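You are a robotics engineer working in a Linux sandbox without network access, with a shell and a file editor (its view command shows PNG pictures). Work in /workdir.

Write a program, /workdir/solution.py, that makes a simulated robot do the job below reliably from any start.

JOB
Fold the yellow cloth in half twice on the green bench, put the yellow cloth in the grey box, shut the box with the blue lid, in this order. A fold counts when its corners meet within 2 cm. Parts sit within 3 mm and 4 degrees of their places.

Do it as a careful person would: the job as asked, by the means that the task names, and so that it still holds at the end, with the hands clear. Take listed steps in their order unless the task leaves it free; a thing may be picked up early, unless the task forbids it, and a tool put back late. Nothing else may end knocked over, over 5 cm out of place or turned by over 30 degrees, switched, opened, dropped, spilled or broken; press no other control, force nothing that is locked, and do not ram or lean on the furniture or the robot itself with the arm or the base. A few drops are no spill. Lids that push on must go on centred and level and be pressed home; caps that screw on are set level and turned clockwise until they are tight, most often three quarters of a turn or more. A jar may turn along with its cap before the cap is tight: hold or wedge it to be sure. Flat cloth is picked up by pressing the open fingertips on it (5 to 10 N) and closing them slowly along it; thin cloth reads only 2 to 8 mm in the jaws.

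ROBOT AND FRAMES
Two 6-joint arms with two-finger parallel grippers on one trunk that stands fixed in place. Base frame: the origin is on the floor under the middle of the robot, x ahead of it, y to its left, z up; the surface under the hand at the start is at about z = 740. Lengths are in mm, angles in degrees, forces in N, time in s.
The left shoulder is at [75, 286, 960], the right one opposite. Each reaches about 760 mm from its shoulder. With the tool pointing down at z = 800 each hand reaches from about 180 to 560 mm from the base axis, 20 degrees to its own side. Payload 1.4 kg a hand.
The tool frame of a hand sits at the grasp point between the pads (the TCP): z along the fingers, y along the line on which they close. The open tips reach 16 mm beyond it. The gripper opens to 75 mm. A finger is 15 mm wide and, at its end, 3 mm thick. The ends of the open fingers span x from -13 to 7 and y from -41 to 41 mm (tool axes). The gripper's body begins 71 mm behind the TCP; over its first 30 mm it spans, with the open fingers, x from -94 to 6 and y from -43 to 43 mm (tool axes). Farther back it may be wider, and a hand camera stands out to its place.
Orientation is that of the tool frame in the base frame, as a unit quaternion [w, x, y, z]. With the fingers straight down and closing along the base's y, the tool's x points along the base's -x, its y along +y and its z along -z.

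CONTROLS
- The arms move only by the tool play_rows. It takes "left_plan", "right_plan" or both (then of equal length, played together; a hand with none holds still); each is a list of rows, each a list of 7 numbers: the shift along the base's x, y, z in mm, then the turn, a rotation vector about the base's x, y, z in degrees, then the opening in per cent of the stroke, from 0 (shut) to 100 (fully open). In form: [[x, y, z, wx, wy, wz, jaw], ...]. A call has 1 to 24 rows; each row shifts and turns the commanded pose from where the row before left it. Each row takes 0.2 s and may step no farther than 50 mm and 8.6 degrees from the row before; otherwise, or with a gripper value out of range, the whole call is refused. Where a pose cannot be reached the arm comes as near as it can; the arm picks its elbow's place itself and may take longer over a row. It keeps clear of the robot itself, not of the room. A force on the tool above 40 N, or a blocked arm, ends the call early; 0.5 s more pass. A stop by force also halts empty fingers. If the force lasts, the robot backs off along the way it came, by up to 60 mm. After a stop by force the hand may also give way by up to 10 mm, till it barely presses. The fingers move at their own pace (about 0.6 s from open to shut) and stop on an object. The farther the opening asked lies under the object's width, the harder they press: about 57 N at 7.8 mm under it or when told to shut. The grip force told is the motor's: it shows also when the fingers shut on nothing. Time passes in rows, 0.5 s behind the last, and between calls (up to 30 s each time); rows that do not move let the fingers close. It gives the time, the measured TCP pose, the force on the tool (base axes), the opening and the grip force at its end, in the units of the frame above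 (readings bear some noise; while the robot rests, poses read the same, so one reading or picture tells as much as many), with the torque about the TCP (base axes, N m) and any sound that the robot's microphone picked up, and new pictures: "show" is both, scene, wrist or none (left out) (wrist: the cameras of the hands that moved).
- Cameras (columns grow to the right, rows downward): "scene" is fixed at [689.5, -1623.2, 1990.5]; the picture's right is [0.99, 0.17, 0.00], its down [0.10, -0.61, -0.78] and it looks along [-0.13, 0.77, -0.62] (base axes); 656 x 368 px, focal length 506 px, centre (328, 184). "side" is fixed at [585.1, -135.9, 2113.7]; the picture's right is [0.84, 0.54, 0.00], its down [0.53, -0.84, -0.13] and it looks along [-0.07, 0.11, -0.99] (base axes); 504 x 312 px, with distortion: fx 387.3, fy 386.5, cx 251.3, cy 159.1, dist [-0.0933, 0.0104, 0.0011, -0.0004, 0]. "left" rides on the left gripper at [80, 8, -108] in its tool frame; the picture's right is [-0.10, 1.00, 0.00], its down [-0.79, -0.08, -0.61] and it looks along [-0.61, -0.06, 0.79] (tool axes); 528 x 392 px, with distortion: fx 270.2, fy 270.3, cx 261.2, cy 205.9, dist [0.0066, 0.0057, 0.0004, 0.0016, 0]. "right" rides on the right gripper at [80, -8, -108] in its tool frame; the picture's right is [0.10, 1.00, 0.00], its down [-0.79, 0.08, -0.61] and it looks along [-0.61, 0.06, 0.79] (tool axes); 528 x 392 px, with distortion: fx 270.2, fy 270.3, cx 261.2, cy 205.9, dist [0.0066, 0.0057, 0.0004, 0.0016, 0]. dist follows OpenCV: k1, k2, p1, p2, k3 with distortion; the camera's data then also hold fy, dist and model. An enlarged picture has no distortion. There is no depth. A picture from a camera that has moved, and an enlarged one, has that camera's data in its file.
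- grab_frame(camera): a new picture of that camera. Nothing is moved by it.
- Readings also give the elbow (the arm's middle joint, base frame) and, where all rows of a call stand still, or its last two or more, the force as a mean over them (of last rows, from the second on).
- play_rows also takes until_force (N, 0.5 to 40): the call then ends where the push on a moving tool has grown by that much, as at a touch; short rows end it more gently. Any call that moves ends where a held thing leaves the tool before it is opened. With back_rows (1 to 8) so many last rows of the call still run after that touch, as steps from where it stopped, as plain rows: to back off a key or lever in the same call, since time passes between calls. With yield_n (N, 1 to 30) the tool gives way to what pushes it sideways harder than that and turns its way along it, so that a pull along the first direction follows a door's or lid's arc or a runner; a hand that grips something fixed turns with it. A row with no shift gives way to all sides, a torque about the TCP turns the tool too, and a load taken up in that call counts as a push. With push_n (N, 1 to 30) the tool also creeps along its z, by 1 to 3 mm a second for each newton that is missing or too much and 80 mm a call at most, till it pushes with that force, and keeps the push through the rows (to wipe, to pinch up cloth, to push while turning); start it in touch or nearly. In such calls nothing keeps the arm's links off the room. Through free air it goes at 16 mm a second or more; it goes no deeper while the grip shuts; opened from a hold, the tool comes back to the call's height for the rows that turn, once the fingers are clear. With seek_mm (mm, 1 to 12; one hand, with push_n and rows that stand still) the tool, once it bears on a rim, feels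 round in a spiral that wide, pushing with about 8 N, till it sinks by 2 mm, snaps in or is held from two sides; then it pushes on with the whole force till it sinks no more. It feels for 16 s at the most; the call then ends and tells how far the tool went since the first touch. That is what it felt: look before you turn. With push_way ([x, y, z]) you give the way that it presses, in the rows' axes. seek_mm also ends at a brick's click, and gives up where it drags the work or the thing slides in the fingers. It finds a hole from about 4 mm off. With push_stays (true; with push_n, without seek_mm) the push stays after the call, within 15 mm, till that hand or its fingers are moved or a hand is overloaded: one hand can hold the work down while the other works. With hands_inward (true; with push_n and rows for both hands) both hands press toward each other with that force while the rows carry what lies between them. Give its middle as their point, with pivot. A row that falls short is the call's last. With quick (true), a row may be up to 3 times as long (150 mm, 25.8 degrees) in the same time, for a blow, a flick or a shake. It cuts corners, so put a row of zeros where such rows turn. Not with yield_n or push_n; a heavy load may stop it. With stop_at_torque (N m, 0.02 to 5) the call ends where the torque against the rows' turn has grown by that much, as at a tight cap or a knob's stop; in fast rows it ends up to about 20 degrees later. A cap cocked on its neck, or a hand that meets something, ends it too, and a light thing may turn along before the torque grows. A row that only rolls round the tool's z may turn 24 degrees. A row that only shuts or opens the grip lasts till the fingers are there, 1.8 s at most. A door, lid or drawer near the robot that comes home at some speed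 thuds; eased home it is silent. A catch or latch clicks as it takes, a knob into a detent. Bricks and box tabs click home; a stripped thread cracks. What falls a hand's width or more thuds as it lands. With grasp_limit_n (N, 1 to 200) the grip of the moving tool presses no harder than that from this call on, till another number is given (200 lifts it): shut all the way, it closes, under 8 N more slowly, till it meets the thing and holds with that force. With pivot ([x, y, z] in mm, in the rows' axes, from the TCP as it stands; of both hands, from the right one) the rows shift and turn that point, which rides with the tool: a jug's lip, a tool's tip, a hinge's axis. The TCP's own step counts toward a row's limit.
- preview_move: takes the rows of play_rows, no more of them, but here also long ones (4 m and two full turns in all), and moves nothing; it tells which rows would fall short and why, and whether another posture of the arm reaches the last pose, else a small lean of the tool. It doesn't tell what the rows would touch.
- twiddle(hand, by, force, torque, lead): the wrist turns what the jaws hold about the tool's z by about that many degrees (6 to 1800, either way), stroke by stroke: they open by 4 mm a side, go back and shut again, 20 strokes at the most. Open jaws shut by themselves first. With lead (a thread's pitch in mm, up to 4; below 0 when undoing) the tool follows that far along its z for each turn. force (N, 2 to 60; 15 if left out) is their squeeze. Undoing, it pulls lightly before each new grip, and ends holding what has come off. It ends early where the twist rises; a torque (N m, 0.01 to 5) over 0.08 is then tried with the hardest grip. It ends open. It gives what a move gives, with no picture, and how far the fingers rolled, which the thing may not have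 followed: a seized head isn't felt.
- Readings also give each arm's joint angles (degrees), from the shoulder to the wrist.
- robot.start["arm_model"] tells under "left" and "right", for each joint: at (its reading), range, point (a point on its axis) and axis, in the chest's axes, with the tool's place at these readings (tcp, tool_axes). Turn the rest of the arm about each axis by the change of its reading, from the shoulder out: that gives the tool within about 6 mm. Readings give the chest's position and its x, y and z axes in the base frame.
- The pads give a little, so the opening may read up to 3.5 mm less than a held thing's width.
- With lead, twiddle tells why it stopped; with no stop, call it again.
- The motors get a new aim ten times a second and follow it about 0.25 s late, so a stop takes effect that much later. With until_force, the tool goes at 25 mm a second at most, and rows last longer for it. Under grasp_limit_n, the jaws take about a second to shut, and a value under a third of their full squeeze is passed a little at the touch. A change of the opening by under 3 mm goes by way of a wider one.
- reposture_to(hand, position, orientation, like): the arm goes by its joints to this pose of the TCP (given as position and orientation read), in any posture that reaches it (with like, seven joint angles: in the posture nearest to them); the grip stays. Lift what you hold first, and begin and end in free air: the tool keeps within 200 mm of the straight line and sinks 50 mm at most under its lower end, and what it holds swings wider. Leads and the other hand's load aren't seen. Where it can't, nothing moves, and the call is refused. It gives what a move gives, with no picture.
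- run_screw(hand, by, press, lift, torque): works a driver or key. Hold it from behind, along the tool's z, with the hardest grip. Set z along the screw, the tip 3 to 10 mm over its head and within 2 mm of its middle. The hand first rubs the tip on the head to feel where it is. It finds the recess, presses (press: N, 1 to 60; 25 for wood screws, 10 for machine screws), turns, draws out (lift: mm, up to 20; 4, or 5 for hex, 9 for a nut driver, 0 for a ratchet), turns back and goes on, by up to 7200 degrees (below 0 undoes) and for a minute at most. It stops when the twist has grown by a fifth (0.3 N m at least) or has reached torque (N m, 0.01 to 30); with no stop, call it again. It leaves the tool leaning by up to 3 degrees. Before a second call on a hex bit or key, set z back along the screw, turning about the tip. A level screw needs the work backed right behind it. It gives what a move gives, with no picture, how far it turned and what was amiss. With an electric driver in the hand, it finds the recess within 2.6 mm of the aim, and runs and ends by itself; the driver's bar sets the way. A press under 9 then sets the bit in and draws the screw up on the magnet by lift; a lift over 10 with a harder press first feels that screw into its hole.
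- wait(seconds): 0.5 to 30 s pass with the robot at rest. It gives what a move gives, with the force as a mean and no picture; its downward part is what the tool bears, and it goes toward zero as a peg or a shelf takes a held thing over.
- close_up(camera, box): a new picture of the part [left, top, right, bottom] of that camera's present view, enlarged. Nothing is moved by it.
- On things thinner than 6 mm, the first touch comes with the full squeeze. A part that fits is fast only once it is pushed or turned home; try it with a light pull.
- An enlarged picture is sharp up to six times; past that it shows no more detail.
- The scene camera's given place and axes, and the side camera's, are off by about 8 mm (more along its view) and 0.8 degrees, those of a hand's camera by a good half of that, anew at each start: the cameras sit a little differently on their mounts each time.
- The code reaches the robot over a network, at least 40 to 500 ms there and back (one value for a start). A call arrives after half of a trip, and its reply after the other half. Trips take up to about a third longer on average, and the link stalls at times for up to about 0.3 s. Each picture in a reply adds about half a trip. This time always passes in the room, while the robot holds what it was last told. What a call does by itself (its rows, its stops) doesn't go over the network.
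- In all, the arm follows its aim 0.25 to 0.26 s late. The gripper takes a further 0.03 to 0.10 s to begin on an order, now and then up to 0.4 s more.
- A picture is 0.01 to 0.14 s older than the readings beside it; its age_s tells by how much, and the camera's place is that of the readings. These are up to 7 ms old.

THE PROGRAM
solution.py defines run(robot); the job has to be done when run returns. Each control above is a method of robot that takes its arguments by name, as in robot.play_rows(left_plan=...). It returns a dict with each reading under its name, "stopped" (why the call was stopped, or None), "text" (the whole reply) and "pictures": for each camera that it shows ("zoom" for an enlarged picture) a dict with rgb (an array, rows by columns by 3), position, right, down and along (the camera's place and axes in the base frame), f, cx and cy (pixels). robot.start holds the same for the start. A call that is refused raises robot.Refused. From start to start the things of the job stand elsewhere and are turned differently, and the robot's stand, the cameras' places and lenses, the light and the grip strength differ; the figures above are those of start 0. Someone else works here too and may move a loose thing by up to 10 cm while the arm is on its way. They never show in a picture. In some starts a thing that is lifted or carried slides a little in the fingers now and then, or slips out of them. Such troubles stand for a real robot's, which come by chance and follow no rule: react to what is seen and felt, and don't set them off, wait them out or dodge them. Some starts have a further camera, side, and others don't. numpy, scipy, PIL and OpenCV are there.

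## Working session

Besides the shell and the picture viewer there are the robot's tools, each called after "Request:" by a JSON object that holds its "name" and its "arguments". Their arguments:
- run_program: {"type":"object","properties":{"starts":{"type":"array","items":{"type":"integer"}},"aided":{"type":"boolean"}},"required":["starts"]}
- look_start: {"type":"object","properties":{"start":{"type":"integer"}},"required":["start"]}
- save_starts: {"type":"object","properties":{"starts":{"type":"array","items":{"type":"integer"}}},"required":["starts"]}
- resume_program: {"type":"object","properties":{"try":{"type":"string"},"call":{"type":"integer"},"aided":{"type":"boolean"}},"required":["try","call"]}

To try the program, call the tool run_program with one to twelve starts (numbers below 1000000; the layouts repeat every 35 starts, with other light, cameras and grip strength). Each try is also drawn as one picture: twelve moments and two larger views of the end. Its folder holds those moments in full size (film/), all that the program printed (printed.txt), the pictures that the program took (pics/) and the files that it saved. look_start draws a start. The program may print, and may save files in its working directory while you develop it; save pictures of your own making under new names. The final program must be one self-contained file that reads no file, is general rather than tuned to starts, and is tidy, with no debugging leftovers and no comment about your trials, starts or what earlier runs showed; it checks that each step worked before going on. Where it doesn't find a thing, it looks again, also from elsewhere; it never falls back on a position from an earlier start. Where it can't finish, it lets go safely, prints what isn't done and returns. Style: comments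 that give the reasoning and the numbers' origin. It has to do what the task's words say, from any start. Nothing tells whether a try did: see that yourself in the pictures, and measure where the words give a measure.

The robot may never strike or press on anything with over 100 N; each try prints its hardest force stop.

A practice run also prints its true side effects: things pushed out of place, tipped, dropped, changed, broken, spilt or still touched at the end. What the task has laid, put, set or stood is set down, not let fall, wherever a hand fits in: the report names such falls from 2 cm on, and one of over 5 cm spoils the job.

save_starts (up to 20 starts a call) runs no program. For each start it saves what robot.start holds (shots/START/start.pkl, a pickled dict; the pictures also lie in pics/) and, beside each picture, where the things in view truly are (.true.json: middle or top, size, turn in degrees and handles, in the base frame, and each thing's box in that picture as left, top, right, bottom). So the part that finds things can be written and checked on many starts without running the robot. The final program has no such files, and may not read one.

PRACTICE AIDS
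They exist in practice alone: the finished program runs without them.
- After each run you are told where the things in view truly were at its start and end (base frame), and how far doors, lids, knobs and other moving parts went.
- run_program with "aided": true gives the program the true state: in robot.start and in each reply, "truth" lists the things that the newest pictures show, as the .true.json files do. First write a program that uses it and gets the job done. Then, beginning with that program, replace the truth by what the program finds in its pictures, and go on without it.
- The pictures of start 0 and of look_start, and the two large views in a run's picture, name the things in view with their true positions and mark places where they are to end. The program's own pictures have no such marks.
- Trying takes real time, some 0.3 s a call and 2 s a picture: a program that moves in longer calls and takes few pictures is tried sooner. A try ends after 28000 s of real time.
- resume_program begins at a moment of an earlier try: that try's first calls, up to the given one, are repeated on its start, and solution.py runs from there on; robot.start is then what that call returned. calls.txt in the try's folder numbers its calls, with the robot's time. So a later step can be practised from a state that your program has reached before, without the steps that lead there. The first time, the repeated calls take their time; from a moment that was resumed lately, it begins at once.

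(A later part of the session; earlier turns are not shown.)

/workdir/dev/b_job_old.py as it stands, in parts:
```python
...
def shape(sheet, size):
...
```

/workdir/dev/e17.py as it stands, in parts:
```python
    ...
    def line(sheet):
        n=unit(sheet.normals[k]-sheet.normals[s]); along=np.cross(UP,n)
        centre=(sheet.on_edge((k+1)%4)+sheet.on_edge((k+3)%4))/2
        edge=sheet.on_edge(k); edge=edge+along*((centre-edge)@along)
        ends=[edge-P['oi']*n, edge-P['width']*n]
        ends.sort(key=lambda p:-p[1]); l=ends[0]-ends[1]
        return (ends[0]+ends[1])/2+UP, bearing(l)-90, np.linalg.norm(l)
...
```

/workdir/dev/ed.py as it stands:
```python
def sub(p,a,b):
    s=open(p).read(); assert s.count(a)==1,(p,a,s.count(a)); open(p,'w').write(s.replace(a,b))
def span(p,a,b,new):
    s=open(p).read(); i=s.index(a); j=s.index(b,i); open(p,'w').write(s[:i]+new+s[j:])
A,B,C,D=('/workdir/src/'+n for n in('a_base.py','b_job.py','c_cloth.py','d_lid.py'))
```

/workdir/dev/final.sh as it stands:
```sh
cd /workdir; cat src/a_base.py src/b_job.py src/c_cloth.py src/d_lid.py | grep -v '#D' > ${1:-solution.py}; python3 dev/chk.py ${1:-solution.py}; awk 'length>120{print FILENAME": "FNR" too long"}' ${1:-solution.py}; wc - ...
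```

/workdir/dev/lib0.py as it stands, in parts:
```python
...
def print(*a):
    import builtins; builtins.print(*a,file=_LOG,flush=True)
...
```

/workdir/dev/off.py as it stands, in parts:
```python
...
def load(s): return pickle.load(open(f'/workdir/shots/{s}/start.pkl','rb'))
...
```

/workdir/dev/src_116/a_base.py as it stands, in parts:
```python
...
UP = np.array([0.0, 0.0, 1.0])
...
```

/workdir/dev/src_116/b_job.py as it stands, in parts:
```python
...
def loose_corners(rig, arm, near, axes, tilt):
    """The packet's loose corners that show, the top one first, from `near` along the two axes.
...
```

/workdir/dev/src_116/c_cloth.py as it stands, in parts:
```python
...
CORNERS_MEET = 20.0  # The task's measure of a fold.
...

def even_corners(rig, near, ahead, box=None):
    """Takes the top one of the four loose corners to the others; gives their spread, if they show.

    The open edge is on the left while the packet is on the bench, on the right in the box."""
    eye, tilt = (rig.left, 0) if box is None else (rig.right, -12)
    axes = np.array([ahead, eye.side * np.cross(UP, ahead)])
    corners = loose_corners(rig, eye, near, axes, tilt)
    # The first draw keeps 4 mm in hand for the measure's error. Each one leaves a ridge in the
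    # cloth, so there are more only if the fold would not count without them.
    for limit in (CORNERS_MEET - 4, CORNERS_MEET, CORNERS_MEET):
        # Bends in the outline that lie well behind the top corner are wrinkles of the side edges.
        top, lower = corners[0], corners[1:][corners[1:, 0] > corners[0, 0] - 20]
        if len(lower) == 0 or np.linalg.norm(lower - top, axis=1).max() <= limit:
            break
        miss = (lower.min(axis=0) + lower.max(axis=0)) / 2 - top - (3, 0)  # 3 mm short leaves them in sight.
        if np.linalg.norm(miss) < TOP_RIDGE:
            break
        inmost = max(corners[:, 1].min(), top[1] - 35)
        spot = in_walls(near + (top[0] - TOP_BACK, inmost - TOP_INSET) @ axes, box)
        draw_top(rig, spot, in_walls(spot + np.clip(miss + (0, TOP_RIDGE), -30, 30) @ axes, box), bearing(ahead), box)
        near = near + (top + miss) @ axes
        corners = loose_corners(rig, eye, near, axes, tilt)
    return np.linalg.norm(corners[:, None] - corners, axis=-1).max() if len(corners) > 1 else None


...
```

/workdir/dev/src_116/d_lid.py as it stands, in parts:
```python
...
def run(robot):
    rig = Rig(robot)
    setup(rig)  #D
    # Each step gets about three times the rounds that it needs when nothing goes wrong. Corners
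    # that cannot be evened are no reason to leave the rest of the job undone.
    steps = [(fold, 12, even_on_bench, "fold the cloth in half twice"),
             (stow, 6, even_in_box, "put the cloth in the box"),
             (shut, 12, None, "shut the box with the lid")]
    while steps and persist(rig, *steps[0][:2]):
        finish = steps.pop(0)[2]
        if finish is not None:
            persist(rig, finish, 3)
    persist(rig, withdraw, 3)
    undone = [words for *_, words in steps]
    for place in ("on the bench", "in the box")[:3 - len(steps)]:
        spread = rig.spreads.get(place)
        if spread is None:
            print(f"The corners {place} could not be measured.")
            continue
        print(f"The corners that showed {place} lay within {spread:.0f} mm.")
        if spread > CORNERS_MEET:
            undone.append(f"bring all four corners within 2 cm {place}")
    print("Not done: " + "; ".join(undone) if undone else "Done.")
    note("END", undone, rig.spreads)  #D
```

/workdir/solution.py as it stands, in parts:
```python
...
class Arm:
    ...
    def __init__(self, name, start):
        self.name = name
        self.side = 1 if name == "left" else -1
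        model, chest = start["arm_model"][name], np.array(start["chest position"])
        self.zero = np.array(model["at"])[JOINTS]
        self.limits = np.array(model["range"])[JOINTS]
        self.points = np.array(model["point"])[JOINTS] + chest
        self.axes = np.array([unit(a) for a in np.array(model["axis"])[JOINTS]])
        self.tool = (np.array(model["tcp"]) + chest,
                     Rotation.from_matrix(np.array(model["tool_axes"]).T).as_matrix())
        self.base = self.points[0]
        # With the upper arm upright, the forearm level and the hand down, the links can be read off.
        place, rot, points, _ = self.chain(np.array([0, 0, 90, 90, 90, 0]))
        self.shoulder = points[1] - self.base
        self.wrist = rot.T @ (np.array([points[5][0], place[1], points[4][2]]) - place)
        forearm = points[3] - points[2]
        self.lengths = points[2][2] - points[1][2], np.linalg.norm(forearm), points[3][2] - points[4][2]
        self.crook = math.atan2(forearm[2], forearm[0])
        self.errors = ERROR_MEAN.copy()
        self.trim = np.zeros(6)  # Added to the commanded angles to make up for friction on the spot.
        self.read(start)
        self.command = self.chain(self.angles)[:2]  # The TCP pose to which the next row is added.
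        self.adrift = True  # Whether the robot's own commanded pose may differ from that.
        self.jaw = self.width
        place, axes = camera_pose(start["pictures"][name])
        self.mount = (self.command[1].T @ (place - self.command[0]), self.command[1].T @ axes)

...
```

```bash
cd /workdir/dev && python3 - <<'E'
from ed import *
sub(C,'''def even_corners(rig, near, ahead, box=None):
''','''def lower_corners(corners):
    """Bends in the outline that lie well behind the top corner are only wrinkles of the side edges."""
    return corners[1:][corners[1:, 0] > corners[0, 0] - 20]


def find_corners(rig, near, axes, box):
    """The loose corners from `near`; under a wide overhang the lower ones take a second look, further in."""
    eye, tilt = (rig.left, 0) if box is None else (rig.right, -12)
    corners = loose_corners(rig, eye, near, axes, tilt)
    if box is not None and len(lower_corners(corners)) == 0:
        shift = corners[0] - (0, 40)  # Keeps the top corner 10 mm inside the view.
        try:
            corners = shift + loose_corners(rig, eye, near + shift @ axes, axes, tilt)
        except Trouble:
            pass
    return corners


def even_corners(rig, near, ahead, box=None):
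''')
sub(C,'''    eye, tilt = (rig.left, 0) if box is None else (rig.right, -12)
    axes = np.array([ahead, eye.side * np.cross(UP, ahead)])
    corners = loose_corners(rig, eye, near, axes, tilt)
''','''    axes = np.array([ahead, np.cross(UP, ahead) * (1 if box is None else -1)])
    corners = find_corners(rig, near, axes, box)
    if box is not None and len(lower_corners(corners)) == 0:
        # The top layer has crept over them; one draw inward and a little back uncovers them.
        corners = np.array([corners[0], corners[0] - (6, 30)])
''')
sub(C,'''        # Bends in the outline that lie well behind the top corner are wrinkles of the side edges.
        top, lower = corners[0], corners[1:][corners[1:, 0] > corners[0, 0] - 20]
''','''        top, lower = corners[0], lower_corners(corners)
''')
sub(C,"for limit in (CORNERS_MEET - 4, CORNERS_MEET, CORNERS_MEET):","for limit in (CORNERS_MEET - 4, CORNERS_MEET, CORNERS_MEET, CORNERS_MEET):")
sub(C,"inmost = max(corners[:, 1].min(), top[1] - 35)","inmost = min(max(corners[:, 1].min(), top[1] - 35), lower[:, 1].max())")
sub(C,'''        near = near + (top + miss) @ axes
        corners = loose_corners(rig, eye, near, axes, tilt)
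''','''        near = near + (top + np.clip(miss, -40, 40)) @ axes
        corners = find_corners(rig, near, axes, box)
''')
sub(D,'''            print(f"The corners {place} could not be measured.")
            continue
''','''            undone.append(f"confirm that the corners meet {place}")
            continue
''')
E
cd /workdir; grep -n "self.side" src/a_base.py | head -3; bash dev/final.sh; python3 -c "import solution"
```

```text
133:        self.side = 1 if name == "left" else -1
228:        angles = np.degrees([-self.side * swing, lift, elbow, pitch - lift - elbow,
229:                             math.pi / 2 + self.side * math.asin(z[1]), -self.side * roll])
unused ['run']
1895 solution.py
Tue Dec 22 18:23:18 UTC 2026
```

Request:
{"name": "run_program", "arguments": {"starts": [211,213,214,220,222,223,224,231,233,234]}}

```text
start 211: the program ran to its end; ended at 503 s after 304 calls; force stops 0; side effects: none; picture: runs/117_start211/film.png
truly, at the start (base frame, mm): yellow cloth middle [479.0, -72.0, 741.0]; green bench top [599.0, -50.0, 740.0], turned -90.0 degrees; box top [450.0, -370.0, 744.0], turned -90.0 degrees; blue lid middle [436.0, 246.0, 758.0], turned 1.0 degrees; grey box middle [450.0, -370.0, 762.0], turned -90.0 degrees
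truly, at the end (base frame, mm): yellow cloth middle [447.0, -365.0, 749.0]; green bench top [599.0, -50.0, 740.0], turned -90.0 degrees; box top [450.0, -370.0, 744.0], turned -90.0 degrees; blue lid middle [450.0, -371.0, 795.0], turned 0.0 degrees; grey box middle [450.0, -370.0, 762.0], turned -90.0 degrees
The corners that showed on the bench lay within 23 mm.
The corners that showed in the box lay within 16 mm.
Not done: bring all four corners within 2 cm on the bench

start 213: the program ran to its end; ended at 370 s after 234 calls; force stops 0; side effects: none; picture: runs/117_start213/film.png
truly, at the start (base frame, mm): yellow cloth middle [392.0, 21.0, 741.0]; green bench top [549.0, 0.0, 740.0], turned -90.0 degrees; box top [400.0, -320.0, 744.0], turned -90.0 degrees; blue lid middle [432.0, 356.0, 758.0], turned 54.0 degrees; grey box middle [400.0, -320.0, 762.0], turned -90.0 degrees
truly, at the end (base frame, mm): yellow cloth middle [396.0, -316.0, 752.0]; green bench top [549.0, 0.0, 740.0], turned -90.0 degrees; box top [400.0, -320.0, 744.0], turned -90.0 degrees; blue lid middle [401.0, -321.0, 795.0], turned 90.0 degrees; grey box middle [400.0, -320.0, 762.0], turned -90.0 degrees
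The corners that showed on the bench lay within 16 mm.
The corners that showed in the box lay within 5 mm.
Done.

start 214: the program ran to its end; ended at 430 s after 229 calls; force stops 0; side effects: none; picture: runs/117_start214/film.png
truly, at the start (base frame, mm): yellow cloth middle [375.0, 2.0, 741.0]; green bench top [549.0, 0.0, 740.0], turned -90.0 degrees; box top [400.0, -320.0, 744.0], turned -90.0 degrees; blue lid middle [519.0, 420.0, 758.0], turned 106.0 degrees; grey box middle [400.0, -320.0, 762.0], turned -90.0 degrees
truly, at the end (base frame, mm): yellow cloth middle [402.0, -316.0, 749.0]; green bench top [549.0, 0.0, 740.0], turned -90.0 degrees; box top [400.0, -320.0, 744.0], turned -90.0 degrees; blue lid middle [399.0, -320.0, 795.0], turned 90.0 degrees; grey box middle [400.0, -320.0, 762.0], turned -90.0 degrees
The corners that showed on the bench lay within 12 mm.
The corners that showed in the box lay within 17 mm.
Done.

start 220: the program ran to its end; ended at 322 s after 220 calls; force stops 0; side effects: none; picture: runs/117_start220/film.png
truly, at the start (base frame, mm): yellow cloth middle [380.0, -56.0, 741.0]; green bench top [549.0, -50.0, 740.0], turned -90.0 degrees; box top [400.0, -370.0, 744.0], turned -90.0 degrees; blue lid middle [454.0, 301.0, 758.0], turned 178.0 degrees; grey box middle [400.0, -370.0, 762.0], turned -90.0 degrees
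truly, at the end (base frame, mm): yellow cloth middle [402.0, -363.0, 749.0]; green bench top [549.0, -50.0, 740.0], turned -90.0 degrees; box top [400.0, -370.0, 744.0], turned -90.0 degrees; blue lid middle [401.0, -371.0, 795.0], turned -180.0 degrees; grey box middle [400.0, -370.0, 762.0], turned -90.0 degrees
The corners that showed on the bench lay within 14 mm.
The corners that showed in the box lay within 7 mm.
Done.

start 222: the program ran to its end; ended at 522 s after 304 calls; force stops 0; side effects: none; picture: runs/117_start222/film.png
truly, at the start (base frame, mm): yellow cloth middle [458.0, -19.0, 741.0]; green bench top [599.0, 0.0, 740.0], turned -90.0 degrees; box top [450.0, -320.0, 744.0], turned -90.0 degrees; blue lid middle [472.0, 371.0, 758.0], turned 111.0 degrees; grey box middle [450.0, -320.0, 762.0], turned -90.0 degrees
truly, at the end (base frame, mm): yellow cloth middle [455.0, -310.0, 751.0]; green bench top [599.0, 0.0, 740.0], turned -90.0 degrees; box top [450.0, -320.0, 744.0], turned -90.0 degrees; blue lid middle [451.0, -321.0, 795.0], turned 90.0 degrees; grey box middle [450.0, -320.0, 762.0], turned -90.0 degrees
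shut: the lid has been moved
The corners that showed on the bench lay within 14 mm.
The corners that showed in the box lay within 19 mm.
Done.

start 223: the program ran to its end; ended at 690 s after 390 calls; force stops 0; side effects: none; picture: runs/117_start223/film.png
truly, at the start (base frame, mm): yellow cloth middle [426.0, -17.0, 741.0]; green bench top [599.0, 0.0, 740.0], turned -90.0 degrees; box top [450.0, -320.0, 744.0], turned -90.0 degrees; blue lid middle [504.0, 355.0, 758.0], turned 124.0 degrees; grey box middle [450.0, -320.0, 762.0], turned -90.0 degrees
truly, at the end (base frame, mm): yellow cloth middle [439.0, -292.0, 753.0]; green bench top [599.0, 0.0, 740.0], turned -90.0 degrees; box top [450.0, -320.0, 744.0], turned -90.0 degrees; blue lid middle [449.0, -321.0, 795.0], turned 90.0 degrees; grey box middle [450.0, -320.0, 762.0], turned -90.0 degrees
fold: the fingers did not get both layers
fold: the fingers did not get both layers
fold: the fingers did not get both layers
shut: the lid slipped out of the fingers
shut: the lid slipped out of the fingers
The corners that showed on the bench lay within 29 mm.
The corners that showed in the box lay within 43 mm.
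Not done: bring all four corners within 2 cm on the bench; bring all four corners within 2 cm in the box

start 224: the program ran to its end; ended at 419 s after 273 calls; force stops 0; side effects: none; picture: runs/117_start224/film.png
truly, at the start (base frame, mm): yellow cloth middle [416.0, -40.0, 741.0]; green bench top [549.0, -50.0, 740.0], turned -90.0 degrees; box top [400.0, -370.0, 744.0], turned -90.0 degrees; blue lid middle [440.0, 389.0, 758.0], turned -97.0 degrees; grey box middle [400.0, -370.0, 762.0], turned -90.0 degrees
truly, at the end (base frame, mm): yellow cloth middle [396.0, -358.0, 752.0]; green bench top [549.0, -50.0, 740.0], turned -90.0 degrees; box top [400.0, -370.0, 744.0], turned -90.0 degrees; blue lid middle [399.0, -370.0, 795.0], turned -90.0 degrees; grey box middle [400.0, -370.0, 762.0], turned -90.0 degrees
shut: the fingers missed the knob
The corners that showed on the bench lay within 16 mm.
The corners that showed in the box lay within 15 mm.
Done.

start 231: the program ran to its end; ended at 323 s after 220 calls; force stops 0; side effects: none; picture: runs/117_start231/film.png
truly, at the start (base frame, mm): yellow cloth middle [493.0, -42.0, 741.0]; green bench top [599.0, 0.0, 740.0], turned -90.0 degrees; box top [450.0, -320.0, 744.0], turned -90.0 degrees; blue lid middle [443.0, 329.0, 758.0], turned 66.0 degrees; grey box middle [450.0, -320.0, 762.0], turned -90.0 degrees
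truly, at the end (base frame, mm): yellow cloth middle [449.0, -311.0, 750.0]; green bench top [599.0, 0.0, 740.0], turned -90.0 degrees; box top [450.0, -320.0, 744.0], turned -90.0 degrees; blue lid middle [450.0, -321.0, 795.0], turned 90.0 degrees; grey box middle [450.0, -320.0, 762.0], turned -90.0 degrees
shut: the lid has been moved
The corners that showed on the bench lay within 15 mm.
The corners that showed in the box lay within 13 mm.
Done.

start 233: the program ran to its end; ended at 424 s after 248 calls; force stops 0; side effects: none; picture: runs/117_start233/film.png
truly, at the start (base frame, mm): yellow cloth middle [369.0, -37.0, 741.0]; green bench top [549.0, -50.0, 740.0], turned -90.0 degrees; box top [400.0, -370.0, 744.0], turned -90.0 degrees; blue lid middle [507.0, 324.0, 758.0], turned 144.0 degrees; grey box middle [400.0, -370.0, 762.0], turned -90.0 degrees
truly, at the end (base frame, mm): yellow cloth middle [399.0, -364.0, 749.0]; green bench top [549.0, -50.0, 740.0], turned -90.0 degrees; box top [400.0, -370.0, 744.0], turned -90.0 degrees; blue lid middle [401.0, -371.0, 795.0], turned -180.0 degrees; grey box middle [400.0, -370.0, 762.0], turned -90.0 degrees
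shut: the lid has been moved
The corners that showed on the bench lay within 16 mm.
The corners that showed in the box lay within 20 mm.
Done.

start 234: the program ran to its end; ended at 419 s after 260 calls; force stops 0; side effects: none; picture: runs/117_start234/film.png
truly, at the start (base frame, mm): yellow cloth middle [454.0, -19.0, 741.0]; green bench top [599.0, 0.0, 740.0], turned -90.0 degrees; box top [450.0, -320.0, 744.0], turned -90.0 degrees; blue lid middle [629.0, 313.0, 758.0], turned -155.0 degrees; grey box middle [450.0, -320.0, 762.0], turned -90.0 degrees
truly, at the end (base frame, mm): yellow cloth middle [443.0, -301.0, 753.0]; green bench top [599.0, 0.0, 740.0], turned -90.0 degrees; box top [450.0, -320.0, 744.0], turned -90.0 degrees; blue lid middle [451.0, -320.0, 795.0], turned -180.0 degrees; grey box middle [450.0, -320.0, 762.0], turned -90.0 degrees
shut: the lid has been moved
The corners that showed on the bench lay within 12 mm.
The corners that showed in the box lay within 14 mm.
Done.
```

```bash
cd /workdir; cp solution.py dev/final_117.py; timeout 100 python3 dev/z.py 117; cat dev/z.py
```

```text
import cv2,numpy as np,glob,sys
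R=[]
for d in sorted(glob.glob(f'runs/{sys.argv[1]}_start*')):
    T=[]
    for f in sorted(glob.glob(d+'/pics/*zoom*.png'))[:9]:
        im=cv2.imread(f); im=cv2.resize(im,(400,320),interpolation=cv2.INTER_AREA).astype(np.float32)
        im=im*170/np.percentile(im[...,2],90); im=np.clip(im*4-3*cv2.GaussianBlur(im,(0,0),4),0,255).astype(np.uint8)
        im=cv2.resize(im,(200,160),interpolation=cv2.INTER_AREA); cv2.putText(im,d.split('start')[1]+':'+f.split('/')[-1][:3],(2,12),0,.45,(255,255,255),1); T.append(im)
    R.append(T)
n=max(map(len,R)); cv2.imwrite('dev/m.png',np.vstack([np.hstack(T+[np.zeros((160,200,3),np.uint8)]*(n-len(T))) for T in R]))
```

View /workdir/dev/m.png

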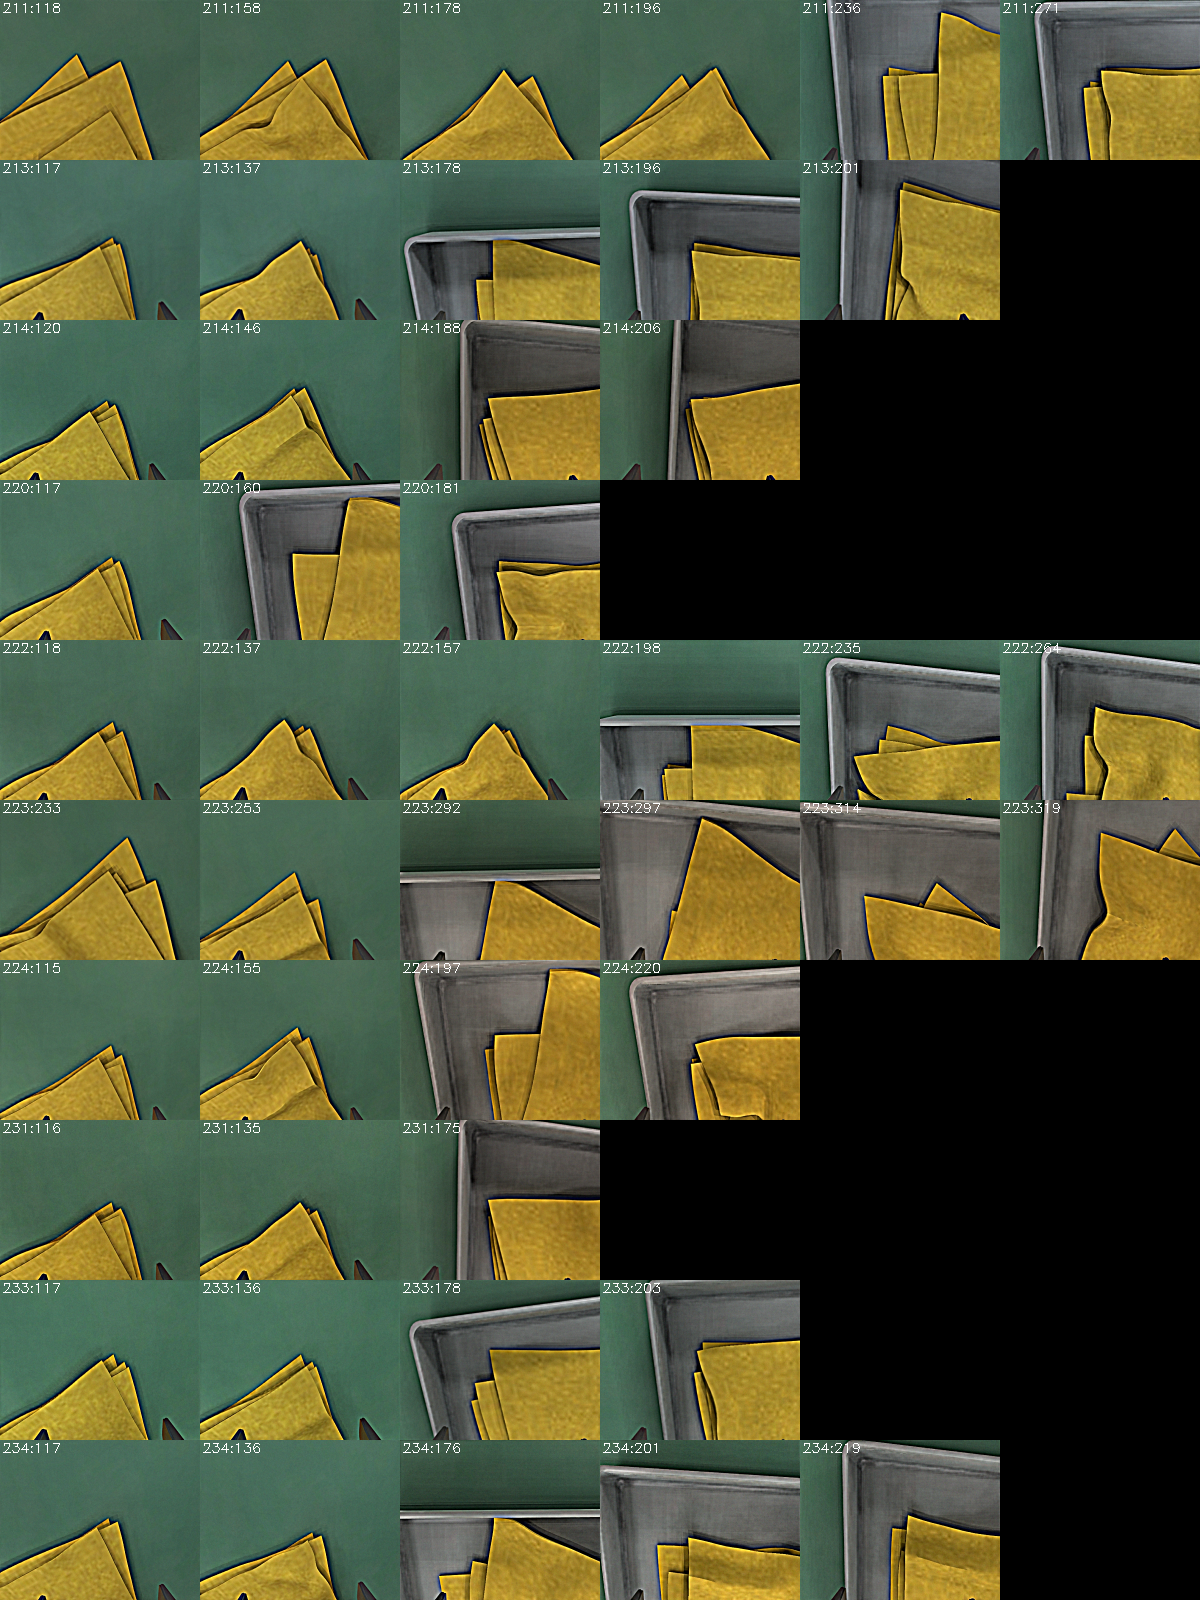

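```bash
cd /workdir; python3 - <<'E'
import cv2,numpy as np,glob,json
T=[]
for d in sorted(glob.glob('runs/117_start*')):
    f=sorted(glob.glob(d+'/pics/*zoom*.png'))[-1]
    j=json.load(open(f[:-4]+'.json')); j=j.get('camera',j) if isinstance(j.get('camera'),dict) else j
    im=cv2.imread(f)
    try:
        P,R,D,A=[np.array(j[k],float) for k in('position','right','down','along')]
        h,w=im.shape[:2]; ray=A+R*(w*.5-j['cx'])/j['f']+D*(h*.68-j['cy'])/j['f']; c=P+ray*(748-P[2])/ray[2]
        s=np.arange(-50,50,.25); X,Y=np.meshgrid(s,s); g=np.stack([c[0]-X,c[1]+Y,0*X+748],-1)-P
        im=cv2.remap(im,np.float32(g@R/(g@A)*j['f']+j['cx']),np.float32(g@D/(g@A)*j['f']+j['cy']),cv2.INTER_LINEAR)
        bar=True
    except Exception as e:
        print('plain',e,list(j)); im=cv2.resize(im,(400,400)); bar=False
    im=im.astype(np.float32); im=im*170/np.percentile(im[...,2],90); im=np.clip(im*3-2*cv2.GaussianBlur(im,(0,0),4),0,255).astype(np.uint8)
    cv2.putText(im,d[-3:],(4,20),0,.7,(255,255,255),2)
    if bar: cv2.line(im,(10,40),(90,40),(0,0,255),3)
    T.append(im)
cv2.imwrite('dev/m2.png',np.vstack([np.hstack(T[:5]),np.hstack(T[5:])]))
E
cmp solution.py dev/final_117.py; grep -nE "#D|open\(|imwrite|truth" solution.py | head
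```

```text
(no output)
```

View /workdir/dev/m2.png

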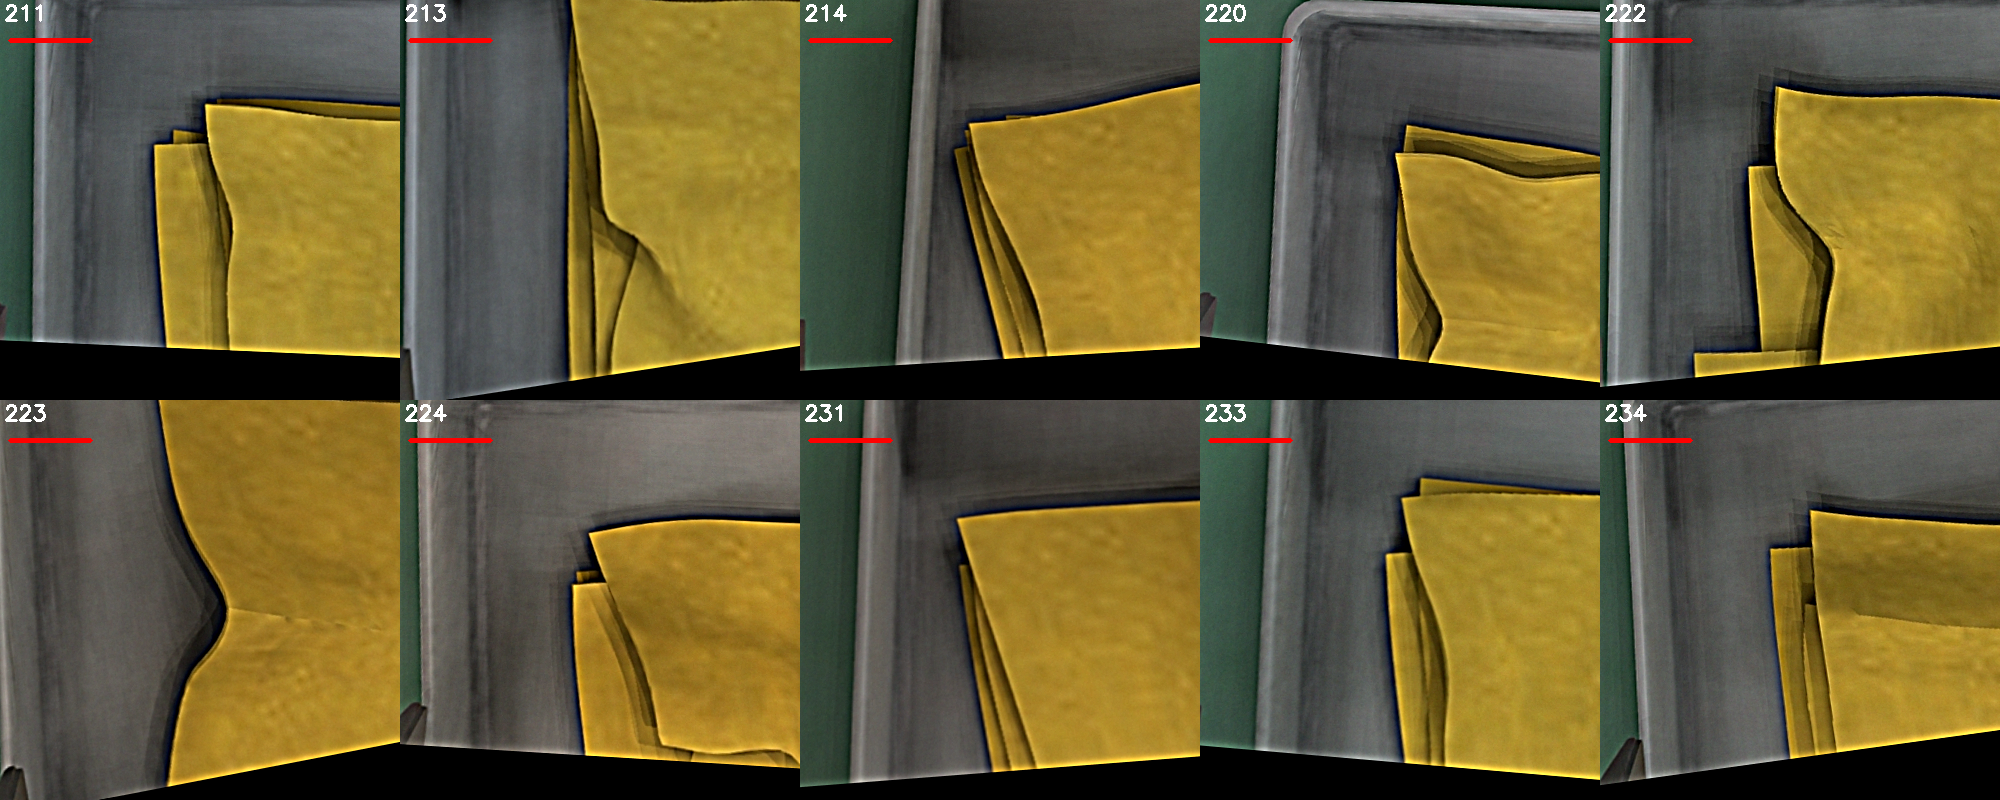

